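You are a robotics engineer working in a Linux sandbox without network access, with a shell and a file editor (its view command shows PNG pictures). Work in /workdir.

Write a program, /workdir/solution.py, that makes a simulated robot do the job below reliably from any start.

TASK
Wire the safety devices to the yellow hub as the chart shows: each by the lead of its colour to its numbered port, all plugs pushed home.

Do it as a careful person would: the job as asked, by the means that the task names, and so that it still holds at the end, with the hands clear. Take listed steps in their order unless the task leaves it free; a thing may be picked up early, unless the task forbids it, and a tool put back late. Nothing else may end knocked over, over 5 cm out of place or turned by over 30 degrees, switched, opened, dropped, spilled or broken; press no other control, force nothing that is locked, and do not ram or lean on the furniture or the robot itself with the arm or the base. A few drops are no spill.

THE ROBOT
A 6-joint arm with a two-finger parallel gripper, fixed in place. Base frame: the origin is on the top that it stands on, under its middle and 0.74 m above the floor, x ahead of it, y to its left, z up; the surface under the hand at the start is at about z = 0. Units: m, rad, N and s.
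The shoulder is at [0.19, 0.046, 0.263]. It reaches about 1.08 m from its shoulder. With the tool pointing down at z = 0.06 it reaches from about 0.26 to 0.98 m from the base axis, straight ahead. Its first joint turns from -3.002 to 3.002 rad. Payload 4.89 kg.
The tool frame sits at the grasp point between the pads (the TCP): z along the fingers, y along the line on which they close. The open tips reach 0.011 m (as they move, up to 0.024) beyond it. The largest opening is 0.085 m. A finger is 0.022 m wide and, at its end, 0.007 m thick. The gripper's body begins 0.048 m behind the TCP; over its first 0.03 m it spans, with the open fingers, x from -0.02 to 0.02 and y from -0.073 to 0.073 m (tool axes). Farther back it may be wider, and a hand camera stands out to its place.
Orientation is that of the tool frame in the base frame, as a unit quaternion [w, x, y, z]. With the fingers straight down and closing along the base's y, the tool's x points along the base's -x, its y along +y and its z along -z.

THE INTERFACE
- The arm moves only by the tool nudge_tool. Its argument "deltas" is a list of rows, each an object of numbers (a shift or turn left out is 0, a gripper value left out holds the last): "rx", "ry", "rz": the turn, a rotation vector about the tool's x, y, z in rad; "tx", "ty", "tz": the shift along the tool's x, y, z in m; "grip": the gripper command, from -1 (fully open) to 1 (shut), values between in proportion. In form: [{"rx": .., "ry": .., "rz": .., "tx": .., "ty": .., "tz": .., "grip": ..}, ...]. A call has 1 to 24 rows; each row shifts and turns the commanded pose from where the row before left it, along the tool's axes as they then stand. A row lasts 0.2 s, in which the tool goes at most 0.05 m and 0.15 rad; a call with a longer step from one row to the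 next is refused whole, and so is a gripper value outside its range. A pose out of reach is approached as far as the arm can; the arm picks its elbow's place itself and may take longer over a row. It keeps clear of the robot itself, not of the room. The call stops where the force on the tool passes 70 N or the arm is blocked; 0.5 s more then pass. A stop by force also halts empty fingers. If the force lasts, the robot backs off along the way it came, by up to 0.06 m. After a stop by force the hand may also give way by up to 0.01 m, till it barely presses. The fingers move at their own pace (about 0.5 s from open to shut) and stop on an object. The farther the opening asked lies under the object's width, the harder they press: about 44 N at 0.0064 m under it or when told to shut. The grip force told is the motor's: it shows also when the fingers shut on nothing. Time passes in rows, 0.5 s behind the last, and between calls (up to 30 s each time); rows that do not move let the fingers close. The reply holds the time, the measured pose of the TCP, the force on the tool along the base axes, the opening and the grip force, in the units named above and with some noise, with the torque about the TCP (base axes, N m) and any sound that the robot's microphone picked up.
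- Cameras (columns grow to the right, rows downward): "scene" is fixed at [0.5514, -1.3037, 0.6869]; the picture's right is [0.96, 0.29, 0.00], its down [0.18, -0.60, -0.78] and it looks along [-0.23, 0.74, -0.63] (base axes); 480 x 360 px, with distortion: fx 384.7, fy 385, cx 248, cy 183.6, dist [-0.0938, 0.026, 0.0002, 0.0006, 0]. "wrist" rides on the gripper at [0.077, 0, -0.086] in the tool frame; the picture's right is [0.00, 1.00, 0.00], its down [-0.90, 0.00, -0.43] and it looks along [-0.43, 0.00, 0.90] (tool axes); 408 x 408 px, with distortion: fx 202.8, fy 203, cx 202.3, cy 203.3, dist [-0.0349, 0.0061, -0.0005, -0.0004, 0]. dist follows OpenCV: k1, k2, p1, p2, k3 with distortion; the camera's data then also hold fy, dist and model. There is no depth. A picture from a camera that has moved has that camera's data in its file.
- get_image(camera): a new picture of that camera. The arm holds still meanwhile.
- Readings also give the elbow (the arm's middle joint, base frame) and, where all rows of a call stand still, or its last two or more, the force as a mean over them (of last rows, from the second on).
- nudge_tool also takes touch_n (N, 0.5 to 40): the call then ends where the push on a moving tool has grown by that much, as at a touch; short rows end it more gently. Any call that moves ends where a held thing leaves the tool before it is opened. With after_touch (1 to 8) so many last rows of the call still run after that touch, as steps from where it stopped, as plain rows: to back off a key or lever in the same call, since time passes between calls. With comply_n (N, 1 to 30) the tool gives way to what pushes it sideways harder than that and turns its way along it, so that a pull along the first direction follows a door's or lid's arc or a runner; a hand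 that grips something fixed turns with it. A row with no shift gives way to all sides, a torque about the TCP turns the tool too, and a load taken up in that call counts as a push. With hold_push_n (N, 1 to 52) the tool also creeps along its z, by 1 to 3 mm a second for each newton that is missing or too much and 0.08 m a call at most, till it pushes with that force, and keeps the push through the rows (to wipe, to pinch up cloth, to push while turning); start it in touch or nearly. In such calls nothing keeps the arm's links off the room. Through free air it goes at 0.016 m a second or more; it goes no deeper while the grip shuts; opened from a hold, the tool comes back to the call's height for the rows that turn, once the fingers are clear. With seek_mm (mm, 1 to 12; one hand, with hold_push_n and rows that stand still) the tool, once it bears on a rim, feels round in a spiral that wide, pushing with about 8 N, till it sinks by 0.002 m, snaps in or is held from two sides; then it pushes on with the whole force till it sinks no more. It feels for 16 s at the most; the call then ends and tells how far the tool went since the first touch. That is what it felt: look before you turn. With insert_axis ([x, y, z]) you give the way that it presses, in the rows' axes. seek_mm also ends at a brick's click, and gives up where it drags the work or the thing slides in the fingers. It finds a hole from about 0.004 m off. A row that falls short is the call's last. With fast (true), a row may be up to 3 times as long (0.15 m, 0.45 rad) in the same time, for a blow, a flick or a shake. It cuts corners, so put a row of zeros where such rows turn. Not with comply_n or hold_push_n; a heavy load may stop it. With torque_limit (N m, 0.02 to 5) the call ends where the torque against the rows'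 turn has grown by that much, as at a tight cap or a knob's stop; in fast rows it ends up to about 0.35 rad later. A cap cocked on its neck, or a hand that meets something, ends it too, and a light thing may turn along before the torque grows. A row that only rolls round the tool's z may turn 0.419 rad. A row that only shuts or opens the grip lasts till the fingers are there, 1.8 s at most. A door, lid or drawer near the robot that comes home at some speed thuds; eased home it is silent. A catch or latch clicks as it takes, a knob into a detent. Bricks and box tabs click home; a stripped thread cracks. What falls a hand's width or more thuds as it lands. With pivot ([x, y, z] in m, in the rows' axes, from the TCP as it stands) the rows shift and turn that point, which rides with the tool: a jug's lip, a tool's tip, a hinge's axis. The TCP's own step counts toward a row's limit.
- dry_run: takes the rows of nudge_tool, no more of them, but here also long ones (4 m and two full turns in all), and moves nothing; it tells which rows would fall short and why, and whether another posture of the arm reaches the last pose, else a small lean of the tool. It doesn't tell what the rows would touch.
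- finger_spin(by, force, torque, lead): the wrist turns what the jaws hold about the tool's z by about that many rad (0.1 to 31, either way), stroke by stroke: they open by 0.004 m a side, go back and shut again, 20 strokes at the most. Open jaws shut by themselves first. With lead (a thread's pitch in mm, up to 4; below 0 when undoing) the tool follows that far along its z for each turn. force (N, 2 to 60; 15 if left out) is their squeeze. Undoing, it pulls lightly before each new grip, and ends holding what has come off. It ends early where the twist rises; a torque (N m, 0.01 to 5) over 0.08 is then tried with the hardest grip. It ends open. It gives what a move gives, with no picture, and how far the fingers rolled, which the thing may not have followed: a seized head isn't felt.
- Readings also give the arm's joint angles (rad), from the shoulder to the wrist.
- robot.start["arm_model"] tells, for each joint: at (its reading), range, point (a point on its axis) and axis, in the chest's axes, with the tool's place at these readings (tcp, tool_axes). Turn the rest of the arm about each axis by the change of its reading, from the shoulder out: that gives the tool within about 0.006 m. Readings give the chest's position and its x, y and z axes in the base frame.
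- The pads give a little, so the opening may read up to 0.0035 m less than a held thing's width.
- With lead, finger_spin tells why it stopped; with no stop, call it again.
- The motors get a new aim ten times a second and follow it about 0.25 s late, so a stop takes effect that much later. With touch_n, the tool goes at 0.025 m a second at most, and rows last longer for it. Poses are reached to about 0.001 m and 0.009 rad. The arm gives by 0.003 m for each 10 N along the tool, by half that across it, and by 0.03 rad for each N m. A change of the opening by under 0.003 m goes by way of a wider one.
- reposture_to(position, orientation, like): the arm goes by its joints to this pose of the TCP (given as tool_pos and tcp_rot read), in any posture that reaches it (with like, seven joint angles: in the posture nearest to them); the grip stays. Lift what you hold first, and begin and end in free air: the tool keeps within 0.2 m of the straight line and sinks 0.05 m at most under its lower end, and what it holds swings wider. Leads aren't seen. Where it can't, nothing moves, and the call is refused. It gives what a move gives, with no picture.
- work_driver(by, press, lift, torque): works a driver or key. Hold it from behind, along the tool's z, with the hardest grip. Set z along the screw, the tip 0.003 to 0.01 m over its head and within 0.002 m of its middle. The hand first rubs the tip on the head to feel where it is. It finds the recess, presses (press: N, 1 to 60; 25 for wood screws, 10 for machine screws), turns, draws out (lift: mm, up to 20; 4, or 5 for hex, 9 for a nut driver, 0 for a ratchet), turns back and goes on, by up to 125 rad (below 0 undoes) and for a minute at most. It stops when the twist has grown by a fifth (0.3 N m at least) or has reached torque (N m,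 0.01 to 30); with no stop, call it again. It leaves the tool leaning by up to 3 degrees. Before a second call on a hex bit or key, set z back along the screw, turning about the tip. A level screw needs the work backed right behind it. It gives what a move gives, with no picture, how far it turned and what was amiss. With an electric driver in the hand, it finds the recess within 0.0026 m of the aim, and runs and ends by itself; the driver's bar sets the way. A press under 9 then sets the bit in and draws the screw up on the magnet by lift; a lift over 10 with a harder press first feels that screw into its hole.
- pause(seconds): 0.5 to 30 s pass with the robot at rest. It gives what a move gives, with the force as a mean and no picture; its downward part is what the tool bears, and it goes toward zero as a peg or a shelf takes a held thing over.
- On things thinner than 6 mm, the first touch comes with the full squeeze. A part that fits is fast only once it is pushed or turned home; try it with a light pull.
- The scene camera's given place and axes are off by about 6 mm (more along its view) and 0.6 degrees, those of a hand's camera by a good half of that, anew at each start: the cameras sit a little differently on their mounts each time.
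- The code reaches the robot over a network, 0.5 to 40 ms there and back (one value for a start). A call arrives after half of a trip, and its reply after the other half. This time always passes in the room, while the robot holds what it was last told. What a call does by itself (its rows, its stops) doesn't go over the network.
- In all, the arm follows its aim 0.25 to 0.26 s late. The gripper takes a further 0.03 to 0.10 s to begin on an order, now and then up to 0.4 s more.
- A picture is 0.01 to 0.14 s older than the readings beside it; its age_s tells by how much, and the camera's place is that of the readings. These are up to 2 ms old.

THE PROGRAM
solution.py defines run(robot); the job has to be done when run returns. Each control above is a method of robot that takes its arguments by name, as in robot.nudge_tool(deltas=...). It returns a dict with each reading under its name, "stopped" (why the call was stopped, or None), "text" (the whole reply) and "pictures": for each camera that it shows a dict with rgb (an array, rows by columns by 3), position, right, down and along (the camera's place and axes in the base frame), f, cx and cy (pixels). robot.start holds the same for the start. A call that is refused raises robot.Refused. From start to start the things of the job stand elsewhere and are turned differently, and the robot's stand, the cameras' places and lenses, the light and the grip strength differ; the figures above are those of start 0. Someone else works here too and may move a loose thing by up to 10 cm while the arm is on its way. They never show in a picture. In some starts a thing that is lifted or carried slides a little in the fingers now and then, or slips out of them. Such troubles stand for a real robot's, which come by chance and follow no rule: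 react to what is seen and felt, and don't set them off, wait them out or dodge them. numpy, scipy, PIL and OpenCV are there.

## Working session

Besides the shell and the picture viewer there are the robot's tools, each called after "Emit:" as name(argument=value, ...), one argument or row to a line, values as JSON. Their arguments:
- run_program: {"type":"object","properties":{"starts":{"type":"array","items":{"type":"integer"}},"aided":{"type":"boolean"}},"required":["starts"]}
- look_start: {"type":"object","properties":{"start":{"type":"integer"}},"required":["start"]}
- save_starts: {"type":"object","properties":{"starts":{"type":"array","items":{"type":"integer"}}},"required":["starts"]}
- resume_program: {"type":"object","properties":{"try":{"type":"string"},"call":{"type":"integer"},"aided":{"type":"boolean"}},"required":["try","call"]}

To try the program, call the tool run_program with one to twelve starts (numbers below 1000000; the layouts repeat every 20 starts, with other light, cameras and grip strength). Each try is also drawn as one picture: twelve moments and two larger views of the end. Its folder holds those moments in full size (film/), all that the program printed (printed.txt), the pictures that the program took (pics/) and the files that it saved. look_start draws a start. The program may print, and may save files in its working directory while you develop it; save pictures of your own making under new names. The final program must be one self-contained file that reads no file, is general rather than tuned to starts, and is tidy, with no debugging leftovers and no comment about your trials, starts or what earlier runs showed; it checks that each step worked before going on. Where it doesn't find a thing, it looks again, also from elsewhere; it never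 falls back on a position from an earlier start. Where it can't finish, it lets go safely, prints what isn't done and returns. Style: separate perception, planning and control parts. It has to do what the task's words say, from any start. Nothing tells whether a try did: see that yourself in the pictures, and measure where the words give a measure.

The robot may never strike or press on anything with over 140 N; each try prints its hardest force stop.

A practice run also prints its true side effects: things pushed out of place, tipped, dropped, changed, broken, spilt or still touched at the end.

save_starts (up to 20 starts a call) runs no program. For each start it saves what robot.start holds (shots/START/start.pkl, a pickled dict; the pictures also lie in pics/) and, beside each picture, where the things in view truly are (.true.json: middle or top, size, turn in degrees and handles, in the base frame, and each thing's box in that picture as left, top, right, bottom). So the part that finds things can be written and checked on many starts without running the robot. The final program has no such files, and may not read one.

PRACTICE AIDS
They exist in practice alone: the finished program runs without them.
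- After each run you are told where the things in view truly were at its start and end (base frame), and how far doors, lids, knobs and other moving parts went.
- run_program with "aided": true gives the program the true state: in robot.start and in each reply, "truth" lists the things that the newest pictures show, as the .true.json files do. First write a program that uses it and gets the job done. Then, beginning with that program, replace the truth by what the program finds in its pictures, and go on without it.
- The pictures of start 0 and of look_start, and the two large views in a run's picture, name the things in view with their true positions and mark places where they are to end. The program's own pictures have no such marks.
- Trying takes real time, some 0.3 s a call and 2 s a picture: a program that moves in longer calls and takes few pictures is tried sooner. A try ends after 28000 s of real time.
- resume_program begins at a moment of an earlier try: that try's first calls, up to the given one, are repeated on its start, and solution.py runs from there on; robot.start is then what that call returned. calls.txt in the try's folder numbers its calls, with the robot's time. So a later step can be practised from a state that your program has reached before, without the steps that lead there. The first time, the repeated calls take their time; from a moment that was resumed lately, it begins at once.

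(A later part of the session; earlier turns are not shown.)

```bash
cd /workdir && wc -l src/*.py && cat src/e_job.py
```

```text
  173 src/a_geometry.py
  565 src/b_perception.py
  301 src/c_planning.py
  100 src/d_control.py
  460 src/e_job.py
 1599 total

# ======================================================================================
# The job
# ======================================================================================

AJAR = 0.024
CARRY_HEIGHT = 0.13
# Where loose plugs are looked for, and where they may be put down, in the board frame.
SEARCH_SPOTS = ([-0.03, 0, 0.02], [0.01, -0.3, 0], [0.01, 0.34, 0], [-0.16, -0.42, 0], [0.02, 0.5, 0],
                [-0.2, 0.22, 0], [-0.22, -0.18, 0], [0.05, -0.5, 0])
RESTING_SPOTS = np.vstack([grid((-0.02, 0.04, 0.1), (-0.36, -0.31, -0.26, 0.26, 0.31, 0.36), [0]),
                           grid([0.105], np.linspace(-0.2, 0.2, 9), [0])])


class Job:
    """Knows what is plugged in where, and works through the steps that are left."""

    def __init__(self, robot):
        self.arm = Arm(robot)
        self.board = self.chart = None
        self.mount = np.zeros(6)
        self.leads = []
        self.in_port, self.in_device = set(), set()
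        self.last_seen = {}
        self.failed_grasps = []
        self.explained_pops = 0
        self.held = None

    # ---- Moving and looking

    @property
    def back(self):
        return self.board.yaw + np.pi

    def port(self, lead):
        return self.board.to_base(PORTS[lead.port])

    def socket(self, lead):
        return self.board.to_base(SOCKETS[lead.device])

    def anchor(self, lead):
        """Where the cable leaves the lead's device, if it is plugged in there."""
        return self.socket(lead) + 0.045 * UP if lead in self.in_device else None

    def planner(self, without=None):
        """A planner that knows the seated plugs, but for those of the lead `without`."""
        occupied = [PORTS[lead.port] for lead in self.in_port - {without}]
        occupied += [SOCKETS[lead.device] for lead in self.in_device - {without}]
        return Planner(self.board, furniture(self.board, self.chart, occupied))

    def hand(self, opening=0.0):
        hand = hand_spheres(max(self.arm.opening, opening))
        return hand if self.held is None else np.vstack([hand, plug_spheres(self.held)])

    def travel(self, goal, *then, opening=None, anchor=None):
        way = self.planner().way(self.arm.aim, goal, self.hand(opening or 0), anchor)
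        if way is None:
            raise Setback("no free way for the arm")
        self.arm.move(*way, *then, opening=opening, step=0.04 if self.held is None else 0.03)

    def view(self):
        view = self.arm.picture()
        view.eye = remounted(view.eye, self.mount)
        return view

    def view_from(self, pose):
        self.travel(pose)
        return self.view()

    def views_from(self, poses):
        return [self.view_from(pose) for pose in sorted(poses, key=lambda pose: np.linalg.norm(pose.p - self.arm.pose.p))]

    def views_of(self, target, distance):
        """Two views of the target, side by side, from a place that the arm can get to."""
        planner, hand = self.planner(), self.hand()
        options = grid([0.15, 0.4, 0.65, 0.9, -0.15], [0, 0.5, -0.5, 1.0, -1.0, 1.6, -1.6], [0, 0.05])
        for pitch, swing, more in sorted(options, key=lambda o: abs(o[0] - 0.15) + 0.5 * abs(o[1]) + 4 * o[2]):
            middle = looking_at(target, distance + more, self.back + swing, pitch)
            pair = [middle.shifted(side * 0.055 * middle.R[:, 1]) for side in (-1, 1)]
            if all(planner.clearance(pose, hand) > 0.02 for pose in pair):
                return self.views_from(pair)
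        raise Setback("no place to look from")

    # ---- Getting to know the bench

    def survey(self):
        arm = self.arm
        arm.move(arm.pose.shifted(max(0, 0.36 - arm.pose.p[2]) * UP), opening=AJAR)
        self.board = find_board(arm.picture("scene"))
        self.measure_board()
        self.read_leads()
        for spot in SEARCH_SPOTS[1:3]:
            views = self.views_of(self.board.to_base(spot), 0.4)
            for lead in self.leads:
                plugs = [] if lead in self.last_seen else self.loose_plugs(lead, views)
                if plugs and plugs[0].quality > 0.77:
                    self.last_seen[lead] = np.mean([plug.middle for plug in plugs], 0)

    def measure_board(self):
        self.mount = np.zeros(6)
        views = [self.view_from(looking_at(self.board.to_base([-0.09, 0, 0.04]), 0.36, self.back, 0.55))]
        self.board = snap_to_sockets(views[0], find_board(views[0]) or self.board)
        for distance, swing, pitch in ((0.25, 0.7, 0.55), (0.25, 0, 1.05), (0.25, -0.7, 0.55), (0.24, 0, 0.05)):
            target = self.board.to_base([-0.04, 0, 0.04])
            views.append(self.view_from(looking_at(target, distance, self.back + swing, pitch)))
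        self.board, self.mount, agreement = calibrate(views, self.board)
        log("board", self.board.p, np.degrees(self.board.yaw), self.mount, agreement)
        if agreement < 0.5:
            raise Setback("the sockets were not seen well enough")

    def read_leads(self):
        view = self.view_from(looking_at(self.board.to_base([-0.3, 0, 0.11]), 0.38, self.back, 0.95))
        self.chart = find_chart(view, self.board)
        self.leads, margin = read_chart(view, self.chart)
        log("chart", self.board.to_local(self.chart.p), margin, [tuple(lead) for lead in self.leads])

    # ---- Finding a plug

    def loose_plugs(self, lead, views):
        """The lead's plugs in these views that are in no socket."""
        seats = [seated_plug(self.socket(lead)).middle] * (lead in self.in_device)
        plugs = [plug for plug in find_plugs(views, self.board, self.chart, lead.colour)
                 if all(np.linalg.norm(seat - plug.middle) > 0.02 for seat in seats)]
        plugs = [plug for plug in plugs[:2 - len(seats)] if plug.quality > plugs[0].quality - 0.12]
        log_plugs(self, lead, views, plugs)
        return plugs

    def locate(self, lead):
        """Looks where the lead was last seen, then elsewhere. Returns its loose plugs and the views."""
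        last, anchor = self.last_seen.get(lead), self.anchor(lead)
        spots = [spot for spot in self.board.to_base(SEARCH_SPOTS)
                 if anchor is None or np.linalg.norm(spot - anchor) < LEAD_REACH + 0.1]
        looks = [(spot, 0.36) for spot in spots]
        if last is not None:
            looks = [(last, 0.3)] + sorted(looks, key=lambda look: np.linalg.norm(look[0] - last))
        sightings = []
        for target, distance in looks:
            try:
                views = self.views_of(target, distance)
            except Setback:
                continue
            plugs = self.loose_plugs(lead, views)
            if plugs:
                sightings.append((plugs[0].quality, plugs, views))
                if plugs[0].quality > 0.77:
                    break
        quality, plugs, views = max(sightings, key=lambda sighting: sighting[0], default=(0, [], []))
        if quality < 0.68:
            return [], views
        self.last_seen[lead] = plugs[0].middle
        return plugs, views

    def choose_grasp(self, plugs, views):
        """The best grasp and whether it serves for the port. The plug nearer to the hub is preferred."""
        options = []
        for for_port, detour in ((True, 0.0), (False, 2.0)):
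            if all(cost > detour + 0.5 for cost, _, _ in options):
                search = GraspSearch(self.planner(), views, self.failed_grasps, for_port)
                options += [(grasp.cost + detour + 8 * (np.linalg.norm(grasp.plug.middle - self.board.p)
                                                        - min(np.linalg.norm(plug.middle - self.board.p) for plug in plugs)),
                             grasp, for_port) for grasp in map(search.best, plugs) if grasp]
        return min(options, key=lambda option: option[0], default=(0, None, False))[1:]

    def inspect(self, lead, grasp):
        """Looks at the plug closely from both sides. Returns it as now seen, and the views."""
        planner, hand, poses = self.planner(), self.hand(), []
        for side in (-1, 1):
            for sideways, back in ((0.1, 0.11), (0.07, 0.11), (0.07, 0.15), (0.04, 0.11), (0, 0.11), (0, HOVER)):
                pose = grasp.pose.backed(back).shifted(side * sideways * grasp.pose.R[:, 1])
                if planner.clearance(pose, hand) > 0.02 and pose.p[2] > 0.09:
                    poses.append(pose)
                    break
        views = self.views_from(poses or [grasp.pose.backed(HOVER)])
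        plug = refine_plug([PlugSight(view, lead.colour) for view in views], self.board, grasp.plug.numbers)
        log_plugs(self, lead, views, [plug])
        if plug.quality < 0.62:
            raise Setback(f"the {lead.colour} plug is not where it seemed to be")
        return plug, views

    # ---- Picking up and putting down

    def pick(self, lead, grasp, views):
        """Takes a last look from just above the plug, then grips it."""
        arm = self.arm
        self.travel(grasp.pose.backed(HOVER), opening=grasp.opening)
        self.failed_grasps.append(grasp.pose)
        sights = [PlugSight(view, lead.colour) for view in views + [self.view()]]
        plug = refine_plug(sights, self.board, grasp.plug.numbers)
        last = sights[-1].score(plug.numbers[None])[0]
        log_plugs(self, lead, [sight.view for sight in sights], [plug], last)
        if last < 0.55 or np.linalg.norm(plug.middle - grasp.plug.middle) > 0.005:
            raise Setback(f"the {lead.colour} plug is no longer where it was seen")
        pose = grasp.pose.shifted((plug.middle - grasp.plug.middle) * [1, 1, 0])
        arm.move(pose.backed(0.014), step=0.02)
        if not arm.creep(pose):
            log("touched", arm.pose.to_local(pose.p), arm.force)
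            arm.move(arm.pose.backed(0.0012), step=0.004)
        log_grasp(self, grasp, pose)
        if arm.pose.to_local(pose.p)[2] > grasp.margin - 0.0005:
            raise Setback(f"the fingers did not get around the {lead.colour} plug")
        arm.grip(0)
        on_cable = np.linalg.norm(arm.pose.to_base([0, 0, FINGER_END]) - plug.tip) > 0.05
        if not (0.002 if on_cable else 0.0115) < arm.opening < 0.0165:
            raise Setback(f"the grip on the {lead.colour} plug failed")
        self.held = in_hand(plug, arm.pose)
        self.failed_grasps.pop()
        self.lift()

    def lift(self):
        """Takes the hand up, as near to the carrying height as the arm gets."""
        planner, hand, start = self.planner(), self.hand(), self.arm.aim.backed(0.03)
        radius = np.hypot(*(start.p - SHOULDER)[:2])
        inward = unit((start.p - SHOULDER) * [1, 1, 0]) * np.sign(0.6 - radius)
        for part, shift in itertools.product((1, 0.6, 0.3), (0, 0.04, 0.08)):
            top = start.shifted(part * max(CARRY_HEIGHT - start.p[2], 0) * UP + shift * inward)
            if planner.clearance(top, hand) > 0.01 and planner.is_free(start, top, hand, 0.01):
                return self.arm.move(start, top, step=0.025)
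        return self.arm.move(start, step=0.02)

    def let_go(self):
        self.held = None
        self.arm.grip(max(AJAR, self.arm.opening))
        self.lift()

    def resting_pose(self, lead, views):
        """A tool pose that lays the held plug where it can be gripped well for the port."""
        planner, hand, anchor = self.planner(), self.hand(), self.anchor(lead)
        search = GraspSearch(planner, [], [], True)
        here, axis = self.arm.pose.to_base(self.held.middle), self.arm.pose.R @ self.held.axis
        options = []
        for spot, swing in itertools.product(self.board.to_base(RESTING_SPOTS), rad(np.arange(-90, 91, 30))):
            lying = Plug(spot + PLUG_RADIUS * UP, heading(self.board.yaw + swing), 1.0)
            if anchor is None or 0.15 < np.linalg.norm(spot - anchor) < LEAD_REACH - 0.07:
                room = level_frame(*spot[:2], self.board.yaw + swing).to_base(
                    grid(np.linspace(-0.03, 0.03, 5), np.linspace(-0.025, 0.025, 9), [0.004]))
                away = axis if anchor is None else unit(spot - anchor)
                options.append((np.linalg.norm(spot - here) + 0.08 * angle_between(lying.axis, away)
                                + 0.6 * clutter(views, self.board, room).mean(), lying))
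        for _, lying in sorted(options, key=lambda option: option[0])[:60]:
            grasp = search.best(lying)
            for slope in (0, 0.4, 0.8, 1.2) if grasp and grasp.cost < 0.7 else ():
                pose = laid_down(lying.middle - PLUG_RADIUS * UP, lying.numbers[3], slope, self.held, hand)
                if min(planner.clearance(pose.shifted(height * UP), hand_spheres(0.03)) for height in (0.002, 0.06)) > 0:
                    return pose
        raise Setback(f"no place to put the {lead.colour} plug down")

    def put_down(self, lead, views=()):
        pose = self.resting_pose(lead, views)
        self.travel(pose.shifted(0.06 * UP), pose.shifted(0.015 * UP), anchor=self.anchor(lead))
        self.arm.creep(pose)
        self.last_seen[lead] = self.arm.pose.to_base(self.held.middle)
        log("put down", self.board.to_local(self.last_seen[lead]))
        self.let_go()

    # ---- Plugging in and pulling out

    def is_holding(self):
        return 0.0115 < self.arm.opening < 0.0165

    def push_home(self, socket, yaw):
        """Inserts the held plug, which is over the socket. Returns whether it snapped in."""
        arm = self.arm
        pose = upright_over(socket, self.held, yaw)
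        for seek in (4, 8):
            arm.move(pose.shifted(0.012 * UP), step=0.015)
            if not self.is_holding():
                raise Setback("the plug is no longer between the fingers")
            log_held(self)
            snapped = arm.press_down(28, seek)
            log_push(self, pose, snapped)
            sunk = pose.p[2] - arm.pose.p[2]
            if not snapped and sunk > 0.005 and self.is_holding():
                snapped = self.press_again(socket, yaw)
            if snapped:
                return True
            arm.move(arm.aim.shifted(0.018 * UP), step=0.006)
        return False

    def press_again(self, socket, yaw):
        """Takes a fresh grip on a plug that stands partly in the socket and pushes it home."""
        arm = self.arm
        pitch = np.arccos(-arm.pose.R[2, 2])
        arm.grip(0.02)
        arm.creep(around_seated(socket, yaw, pitch).shifted(0.003 * UP))
        arm.grip(0)
        self.held = in_hand(seated_plug(socket + 0.003 * UP), arm.pose)
        if not self.is_holding():
            raise Setback("the plug fell over at the socket")
        before = arm.pose
        snapped = arm.press_down(35, 1)
        log_push(self, before, snapped)
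        return snapped

    def pull_out(self, socket):
        """Draws the seated plug that the fingers are around."""
        arm = self.arm
        arm.grip(0)
        if not self.is_holding():
            raise Setback("the seated plug was not gripped")
        self.held = in_hand(seated_plug(socket), arm.pose)
        self.explained_pops += 1
        arm.move(arm.aim.shifted(0.016 * UP), step=0.005)
        log("pulled", arm.opening)
        if arm.sounds["pop"] < self.explained_pops:
            self.explained_pops -= 1
            self.held = None
            raise Setback("the seated plug did not come out")

    def come_around(self, lead, socket, pitch):
        """Brings the open fingers around a seated plug of the lead, along their length."""
        pose = around_seated(socket, self.back, pitch)
        self.travel(pose.backed(HOVER), opening=AJAR)
        self.arm.move(pose.backed(0.03), step=0.02)
        if not self.arm.creep(pose, step=0.005):
            raise Setback(f"the fingers did not get around the seated {lead.colour} plug")

    def plug_into_port(self, lead):
        """Puts the held plug into the lead's port; the fingers stay around it."""
        pose = upright_over(self.port(lead), self.held, self.back)
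        entries = [pose.shifted(ahead * self.board.R[:, 0] + 0.05 * UP) for ahead in (0.05, 0.025, 0)]
        entry = next((entry for entry in entries if posture_for(entry) is not None), entries[-1])
        self.travel(entry, pose.shifted(0.025 * UP), anchor=self.anchor(lead))
        self.last_seen[lead] = self.port(lead)
        if not self.push_home(self.port(lead), self.back):
            raise Setback(f"the {lead.colour} plug did not go into its port")
        self.in_port.add(lead)
        self.held = None
        self.arm.grip(AJAR)

    def plug_into_device(self, lead):
        """Takes the plug, which is held from above, to the lead's device and inserts it."""
        arm = self.arm
        pose = upright_over(self.socket(lead), self.held, self.back)
        above = pose.shifted(0.08 * UP)
        arm.move(arm.aim.shifted(max(0, above.p[2] - arm.aim.p[2]) * UP), above, step=0.03)
        if not self.push_home(self.socket(lead), self.back):
            raise Setback(f"the {lead.colour} plug did not go into its device")
        self.in_device.add(lead)
        self.held = None
        arm.grip(AJAR)
        arm.move(arm.aim.backed(0.06), arm.aim.backed(0.11).shifted(0.03 * self.board.R[:, 0]), step=0.025)

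    def move_to_device(self, lead):
        """Takes a grip from above on the plug in the port and moves it to the device."""
        arm, port = self.arm, self.port(lead)
        pitch = np.arccos(-arm.pose.R[2, 2])
        if np.linalg.norm(around_seated(port, self.back, pitch).p - arm.pose.p) > 0.02:
            pitch = rad(70)
            self.come_around(lead, port, pitch)
        arm.move(*[around_seated(port, self.back, p) for p in np.linspace(pitch, rad(10), 5)[1:]], step=0.02)
        self.pull_out(port)
        self.in_port.discard(lead)
        self.plug_into_device(lead)

    def lay_out_again(self, lead):
        """Lifts the lead by its device plug, so that its other end comes down in front of the hub."""
        log("lay out again")
        arm, socket = self.arm, self.socket(lead)
        self.come_around(lead, socket, rad(10))
        self.pull_out(socket)
        self.in_device.discard(lead)
        along = SOCKETS[lead.device][1] + 0.14 * np.sign(PORTS[lead.port][1] - SOCKETS[lead.device][1])
        spot = self.board.to_base([0.09, along, 0])
        arm.move(arm.aim.shifted(0.1 * UP), step=0.03)
        self.travel(Pose(spot + 0.44 * UP, arm.aim.R), Pose(spot + 0.3 * UP, arm.aim.R))
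        self.last_seen[lead] = spot
        self.plug_into_device(lead)

    # ---- Checking

    def check_seats(self):
        """Looks whether the plugs that were put in are still there, and pushes home those that rose."""
        self.explained_pops = self.arm.sounds["pop"]
        target = self.board.to_base([-0.05, 0, 0.06])
        views = self.views_from([looking_at(target, 0.25, self.back + swing, pitch)
                                 for swing, pitch in ((-0.45, 0.95), (0, 1.1), (0.45, 0.95))])
        for seated, place, pitch in ((self.in_port, self.port, rad(70)), (self.in_device, self.socket, rad(10))):
            for lead in list(seated):
                quality, height = fit_seated(views, place(lead), lead.colour)
                log("seat", lead.colour, place.__name__, round(quality, 2), round(height * 1000, 1))
                if quality < 0.55:
                    seated.discard(lead)
                    self.last_seen[lead] = place(lead)

    # ---- The whole

    def is_wired(self, lead):
        return lead in self.in_port and lead in self.in_device

    def crossing(self, lead):
        """How far the lead has to cross the board. Those that cross farthest go first."""
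        side = np.sign(self.board.to_local(self.last_seen.get(lead, self.board.p))[1])
        return -side * SOCKETS[lead.device][1]

    def advance(self, lead):
        """Does the next step of a lead."""
        if lead in self.in_port:
            return self.move_to_device(lead)
        plugs, views = self.locate(lead)
        grasp, for_port = self.choose_grasp(plugs, views)
        if grasp is not None:
            plug, close_views = self.inspect(lead, grasp)
            views = views + close_views
            grasp, for_port = self.choose_grasp([plug], views)
        if grasp is None:
            if lead not in self.in_device:
                raise Setback(f"no {lead.colour} plug was found that can be gripped")
            return self.lay_out_again(lead)
        side = np.sign(self.board.to_local(grasp.plug.middle)[1])
        self.pick(lead, grasp, close_views)
        if not for_port:
            return self.put_down(lead, views)
        self.plug_into_port(lead)
        if lead in self.in_device:
            self.arm.move(self.arm.aim.backed(0.06), step=0.025)
        else:
            self.last_seen[lead] = self.board.to_base([0, SOCKETS[lead.device][1] + 0.22 * side, 0.01])

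    def recover(self, lead):
        """Frees the hand after a setback, putting down what it holds."""
        if self.held is not None and self.arm.opening < 0.002:
            self.last_seen[lead] = self.arm.pose.p * [1, 1, 0]
        elif self.held is not None:
            try:
                self.lift()
                return self.put_down(lead)
            except Setback as setback:
                log("SETBACK2", setback)
        try:
            self.let_go()
        except Setback as setback:
            log("SETBACK3", setback)

    def wire(self, lead):
        for _ in range(9):
            if self.is_wired(lead):
                break
            try:
                log("==", lead.colour, lead in self.in_port, lead in self.in_device)
                self.advance(lead)
                if self.arm.sounds["pop"] > self.explained_pops and self.is_wired(lead):
                    self.check_seats()
            except Setback as setback:
                log("SETBACK", setback)
                self.recover(lead)

    def work(self):
        self.survey()
        order = sorted(self.leads, key=self.crossing, reverse=True)
        for _ in range(2):
            for lead in order:
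                self.wire(lead)
            self.check_seats()
            if all(map(self.is_wired, order)):
                break
        print("done", len(self.in_port), len(self.in_device))


def run(robot):
    Job(robot).work()
```

```bash
cd /workdir && cat src/a_geometry.py src/d_control.py && cat dev/build.sh dev/tail_log.py
```

```text
"""Wire the safety devices to the yellow hub as the chart shows.

A lead lies flat, so its plugs can only be picked up crosswise, and a hand holding a plug
crosswise fits in front of the hub but not over the devices. The first plug therefore goes into
the lead's own hub port, where the hand takes a new grip from above and moves it to the device;
the second plug then goes into the port.

Parts: geometry, perception, planning, control, the job. Units: m, rad, N.
"""
import heapq
import itertools
import re
from collections import Counter, namedtuple
from functools import cached_property

import cv2
import numpy as np
from scipy.optimize import least_squares, linear_sum_assignment
from scipy.spatial.transform import Rotation

# ======================================================================================
# Geometry
# ======================================================================================

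UP = np.array([0.0, 0.0, 1.0])
rad = np.radians

# Board frame: origin on the bench under the middle of the port row, x (u) towards the bench's
# front edge, y (v) along the row towards port 6.
SOCKET_Z = 0.041
PORTS = np.array([[0.0, -0.1 + 0.04 * i, SOCKET_Z] for i in range(6)])
SOCKETS = np.array([[-0.112, -0.1675 + 0.067 * i, SOCKET_Z] for i in range(6)])
BENCH_EDGE = 0.175

# Plug, measured back from its tip.
PIN_LENGTH = 0.012
PLUG_LENGTH = 0.055
PLUG_RADIUS = 0.007
GRIP_POINT = 0.032
LEAD_REACH = 0.36

FINGER_END = 0.0235
CAMERA_MOUNT = np.array([0.077, 0.0, -0.086])


class Pose(namedtuple("Pose", "p R")):
    """A frame: its origin and its axes (as columns) in the base frame."""

    def to_base(self, local):
        return np.asarray(local) @ self.R.T + self.p

    def to_local(self, points):
        return (np.asarray(points) - self.p) @ self.R

    def shifted(self, shift):
        return Pose(self.p + shift, self.R)

    def backed(self, distance):
        return Pose(self.p - distance * self.R[:, 2], self.R)

    @property
    def yaw(self):
        return np.arctan2(self.R[1, 0], self.R[0, 0])


def unit(v):
    v = np.asarray(v, float)
    return v / np.linalg.norm(v, axis=-1, keepdims=True)


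def cross(a, b):
    return np.array([a[1] * b[2] - a[2] * b[1], a[2] * b[0] - a[0] * b[2], a[0] * b[1] - a[1] * b[0]])


def turn(vector):
    return Rotation.from_rotvec(vector).as_matrix()


def turn_between(a, b):
    """The rotation vector, in a's axes, that takes the axes a to the axes b."""
    return Rotation.from_matrix(a.T @ b).as_rotvec()


def angle_between(a, b):
    return np.arccos(np.clip(np.dot(a, b), -1, 1))


def heading(yaw):
    return np.array([np.cos(yaw), np.sin(yaw), 0.0])


def level_frame(x, y, yaw, z=0.0):
    return Pose(np.array([x, y, z]), turn(yaw * UP))


def tool_axes(yaw, pitch):
    """The camera's side faces `yaw`; `pitch` swings the fingers from straight down that way."""
    z = heading(yaw) * np.sin(pitch) - UP * np.cos(pitch)
    x = heading(yaw) * np.cos(pitch) + UP * np.sin(pitch)
    return np.column_stack([x, cross(z, x), z])


def grid(*axes):
    """All combinations of the axes' values, one to a row."""
    return np.stack(np.meshgrid(*axes, indexing="ij"), -1).reshape(-1, len(axes))


# The arm's links, and the joint ranges that are used (the shoulder never leans far back).
SHOULDER = np.array([0.06, 0.0, 0.263])
UPPER_ARM, FOREARM, WRIST_SIDE, WRIST_LINK, WRIST_TO_TCP = 0.425, 0.392, 0.134, 0.1, 0.242
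JOINT_LOW = np.array([-2.9, -0.45, 0.25, -1.05, 0.25, -2.98])
JOINT_HIGH = np.array([2.9, 1.85, 2.75, 4.65, 2.9, 2.98])

Posture = namedtuple("Posture", "joints side elbow wrist_root wrist")


def wrist_layout(p, z):
    """First joint angle, the arm plane's normal and the wrist link's direction for a tool axis."""
    offset = p - WRIST_TO_TCP * z - SHOULDER
    radius = max(np.hypot(offset[0], offset[1]), WRIST_SIDE)
    swing = np.arctan2(offset[1], offset[0]) - np.arcsin(WRIST_SIDE / radius)
    side = heading(swing + np.pi / 2)
    return swing, side, unit(cross(z, side))


def posture_for(pose):
    """The elbow-up posture that gives this tool pose, or None where there is none in range."""
    x, y, z = pose.R.T
    wrist = pose.p - WRIST_TO_TCP * z
    if np.hypot(*(wrist - SHOULDER)[:2]) < WRIST_SIDE + 0.05:
        return None
    swing, side, link = wrist_layout(pose.p, z)
    ahead, root = heading(swing), wrist - WRIST_LINK * link
    out, high = (root - SHOULDER) @ ahead, root[2] - SHOULDER[2]
    cosine = (out ** 2 + high ** 2 - UPPER_ARM ** 2 - FOREARM ** 2) / (2 * UPPER_ARM * FOREARM)
    if abs(cosine) > 1:
        return None
    bend = np.arccos(cosine)
    lean = np.arctan2(out, high) - np.arctan2(FOREARM * np.sin(bend), UPPER_ARM + FOREARM * cosine)
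    joints = np.array([swing, lean, bend, lean + bend + np.arctan2(link[2], link @ ahead),
                       angle_between(z, side), np.arctan2(link @ y, -link @ x)])
    if (joints < JOINT_LOW).any() or (joints > JOINT_HIGH).any():
        return None
    elbow = SHOULDER + UPPER_ARM * (ahead * np.sin(lean) + UP * np.cos(lean))
    return Posture(joints, side, elbow, root, wrist)


def last_joint(pose):
    link = wrist_layout(pose.p, pose.R[:, 2])[2]
    return np.arctan2(link @ pose.R[:, 1], -link @ pose.R[:, 0])


def poses_between(a, b, step, turn_step):
    """Poses after a and up to b: the TCP goes straight and the last joint turns evenly."""
    za, zb = a.R[:, 2], b.R[:, 2]
    roll_a, roll_b = last_joint(a), last_joint(b)

    def at(t):
        p, z = a.p + t * (b.p - a.p), unit(za + t * (zb - za))
        roll = roll_a + t * (roll_b - roll_a)
        link = wrist_layout(p, z)[2]
        x = -np.cos(roll) * link - np.sin(roll) * cross(z, link)
        return Pose(p, np.column_stack([x, cross(z, x), z]))

    count = max(1, int(np.ceil(np.linalg.norm(b.p - a.p) / step)))
    while True:
        poses = [a] + [at(i / count) for i in range(1, count)] + [b]
        widest = max(np.arccos(np.clip((np.sum(s.R * t.R) - 1) / 2, -1, 1))
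                     for s, t in zip(poses, poses[1:]))
        if widest <= turn_step or count > 200:
            return poses[1:]
        count = max(count + 1, int(count * min(widest / turn_step, 4)))


# ======================================================================================
# Control
# ======================================================================================


class Setback(Exception):
    """A step did not work out; the job looks again and goes on."""


class Arm:
    """Moves the tool by absolute poses and keeps the latest readings and the sounds heard."""

    def __init__(self, robot):
        self.robot = robot
        self.sounds = Counter()
        self.camera_offsets = []
        self.note(robot.start)

    def note(self, reply, commanded=None):
        """Takes in a reply. The aim that the next rows start from is only known to the robot, so
        it is estimated from what was commanded and what is measured."""
        w, x, y, z = reply["tcp_rot"]
        self.pose = Pose(np.array(reply["tool_pos"]), Rotation.from_quat([x, y, z, w]).as_matrix())
        self.opening, self.force, self.reply = reply["opening"], np.array(reply["wrist_force"]), reply
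        for line in reply["text"].splitlines():
            if line.startswith("heard"):
                self.sounds.update(re.findall("[a-z]+", line))
        self.aim = self.pose
        if commanded is not None and not reply["stopped"]:
            self.aim = Pose((self.pose.p + commanded.p) / 2,
                            commanded.R @ turn(turn_between(commanded.R, self.pose.R) / 2))
        return reply

    def nudge(self, rows, commanded=None, **options):
        try:
            reply = self.note(self.robot.nudge_tool(deltas=rows, **options), commanded)
        except self.robot.Refused as refusal:
            raise Setback(f"a move was refused: {refusal}")
        if "left the tool" in (reply["stopped"] or ""):
            raise Setback("the plug slipped out of the fingers")
        return reply

    def send(self, poses, opening=None, **options):
        """One call through the poses, which are a row apart."""
        rows, previous = [], self.aim
        for pose in poses:
            step = np.r_[previous.to_local(pose.p), turn_between(previous.R, pose.R)]
            rows.append(dict(zip(("tx", "ty", "tz", "rx", "ry", "rz"), map(float, step))))
            previous = pose
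        if opening is not None:
            rows[0]["grip"] = float(np.clip(1 - 2 * opening / 0.085, -1, 1))
        return self.nudge(rows, previous, **options)

    def move(self, *goals, step=0.04, opening=None, **options):
        """Goes through the goals. Returns False where a touch ended the move."""
        poses, previous = [], self.aim
        for goal in goals:
            poses += poses_between(previous, goal, step, min(0.13, 0.04 + 3 * step))
            previous = goal
        poses.append(previous)
        for chunk in np.array_split(np.arange(len(poses)), -(-len(poses) // 24)):
            if chunk[0]:
                self.aim = poses[chunk[0] - 1]
            reply = self.send([poses[i] for i in chunk], opening, **options)
            opening = None
            if reply["stopped"]:
                if "touch_n" in options:
                    return False
                raise Setback(f"the arm was {reply['stopped']}")
            wanted = poses[chunk[-1]]
            if (np.linalg.norm(self.pose.p - wanted.p) > 0.015
                    or np.linalg.norm(turn_between(self.pose.R, wanted.R)) > 0.08):
                self.aim = self.pose
                raise Setback("the arm fell short of its goal")
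        return True

    def creep(self, goal, step=0.004):
        """A short, slow move that ends at a touch. Returns whether it got through untouched."""
        self.aim = self.pose
        return self.move(goal, step=step, touch_n=4) and np.linalg.norm(self.force) < 3.5

    def grip(self, opening):
        self.send([self.aim], opening)

    def press_down(self, force, seek_mm=None):
        """Pushes straight down; with `seek_mm` it first feels for the socket. Tells if it snapped in."""
        snaps = self.sounds["snap"]
        options = {"seek_mm": seek_mm} if seek_mm else {}
        self.nudge([{"tx": 0.0}] * (3 if seek_mm else 8), hold_push_n=force,
                   insert_axis=(self.pose.R.T @ -UP).tolist(), **options)
        return self.sounds["snap"] > snaps

    def picture(self, camera="wrist"):
        """A new view. The hand camera's place is tied to the tool's reading, which moves go by."""
        view = View(self.robot.get_image(camera=camera)["pictures"][camera])
        if camera == "wrist":
            self.camera_offsets.append(self.pose.to_base(CAMERA_MOUNT) - view.eye.p)
            view.eye = view.eye.shifted(np.median(self.camera_offsets, 0))
        return view
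cd /workdir; cat src/a_*.py src/b_*.py src/c_*.py src/d_*.py $(ls src/e_*.py 2>/dev/null) "$@" > solution.py; python3 -c "import ast;ast.parse(open('/workdir/solution.py').read())"

import pickle as _pk
np.set_printoptions(precision=4,suppress=True,linewidth=250,legacy='1.25')
_f=open('log.txt','a'); _S={'n':0,'truth':None,'arm':None,'calls':0,'pic':None}
def log(*a):
    arm=_S['arm']
    print('%6.1f p%d'%(arm.reply['time'] if arm else 0,_S['n']),*a,file=_f,flush=True)
_init=Arm.__init__
class _Rb:
    def __init__(self,r): self.r=r; self.start=r.start; self.Refused=r.Refused
    def nudge_tool(self,**k): return self.r.nudge_tool(**k)
    def get_image(self,camera):
        o=self.r.get_image(camera=camera); _S['n']+=1; _S['truth']=o.get('truth'); _S['pic']=o['pictures'][camera]; return o
def _init2(self,robot): _init(self,_Rb(robot))
Arm.__init__=_init2
_pic=Arm.picture
def _picture(self,camera='wrist'):
    v=_pic(self,camera); v.n=_S['n']; pic=dict(_S['pic']); pic['position']=v.eye.p
    _pk.dump(dict(pic=pic,truth=_S['truth'],tool=tuple(self.pose),time=self.reply['time'],opening=self.opening),open('v%03d.pkl'%_S['n'],'wb'))
    return v
Arm.picture=_picture
_note=Arm.note
def _note2(self,reply,commanded=None):
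    _S['arm']=self
    r=_note(self,reply,commanded)
    h=[l for l in reply['text'].splitlines() if l.startswith('heard') and l!='heard: snap']
    st=reply['stopped'] or ''
    if h or (st and 'sank' not in st) or np.linalg.norm(reply['wrist_force'])>6 and not st: log('   *',*h,st[:80],reply['wrist_force'])
    return r
Arm.note=_note2
def _tp(colour):
    return [t for t in _S['truth'] or [] if t['name']==colour+' plug']
def log_plugs(job,lead,views,plugs,last=None):
    _pk.dump((tuple(job.board),tuple(job.chart),job.mount),open('cal.pk','wb'))
    s=''
    for p in plugs:
        c=p.tip-0.0275*p.axis; T=[t for t in _tp(lead.colour) if np.linalg.norm(t['centre']-c)<0.02]
        s+=' | %d %d %d y%.0f s%.0f q%.2f'%(*job.board.to_local(p.middle)*1000,np.degrees((p.numbers[3]-job.board.yaw+np.pi)%(2*np.pi)-np.pi),np.degrees(p.numbers[4]),p.quality)
        for t in T[:1]: s+=' (e %.1f %.1f %.1f s%d)'%(*(c-t['centre'])*1000,90-t['tilt'])
    if not plugs and _tp(lead.colour): s+=' truth '+str([(job.board.to_local(t['centre']).round(3),t['tilt']) for t in _tp(lead.colour)])
    log('see' if len(views)<3 else 'hov',lead.colour,s,'' if last is None else 'last %.2f'%last)
def log_grasp(job,g,pose):
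    a=g.plug.axis@g.pose.R
    log('grasp %.1f s%.0f%s r%.0f m%.1f w%.0f'%(g.cost,np.degrees(np.arccos(a[2])),'f' if a[0]>0 else '',np.degrees(np.arcsin(g.pose.R[2,1])),g.margin*1000,g.opening*1000),'off',(job.arm.pose.to_local(pose.p)*1000).round(1),job.arm.force)
def log_held(job):
    v=job.view(); a=job.arm; h=job.held; c=a.pose.to_base(h.tip-0.0275*h.axis)
    T=[t for t in _S['truth'] or [] if 'plug' in t['name'] and np.linalg.norm(t['centre']-c)<0.015]
    _S['held']=[((job.board.R.T@(t['centre']-c)*1000).round(1),t['tilt']) for t in T]
    _pk.dump(tuple(h),open('held%03d.pk'%v.n,'wb'))
def log_push(job,pose,snapped):
    a=job.arm
    log('pushed','OK' if snapped else 'NO',(job.board.R.T@(a.pose.p-pose.p)*1000).round(1),*[x for t in _S.get('held',[]) for x in t],a.opening,'' if snapped else [l for l in a.reply['text'].splitlines() if 'first touch' in l])
    _S['held']=[]
```

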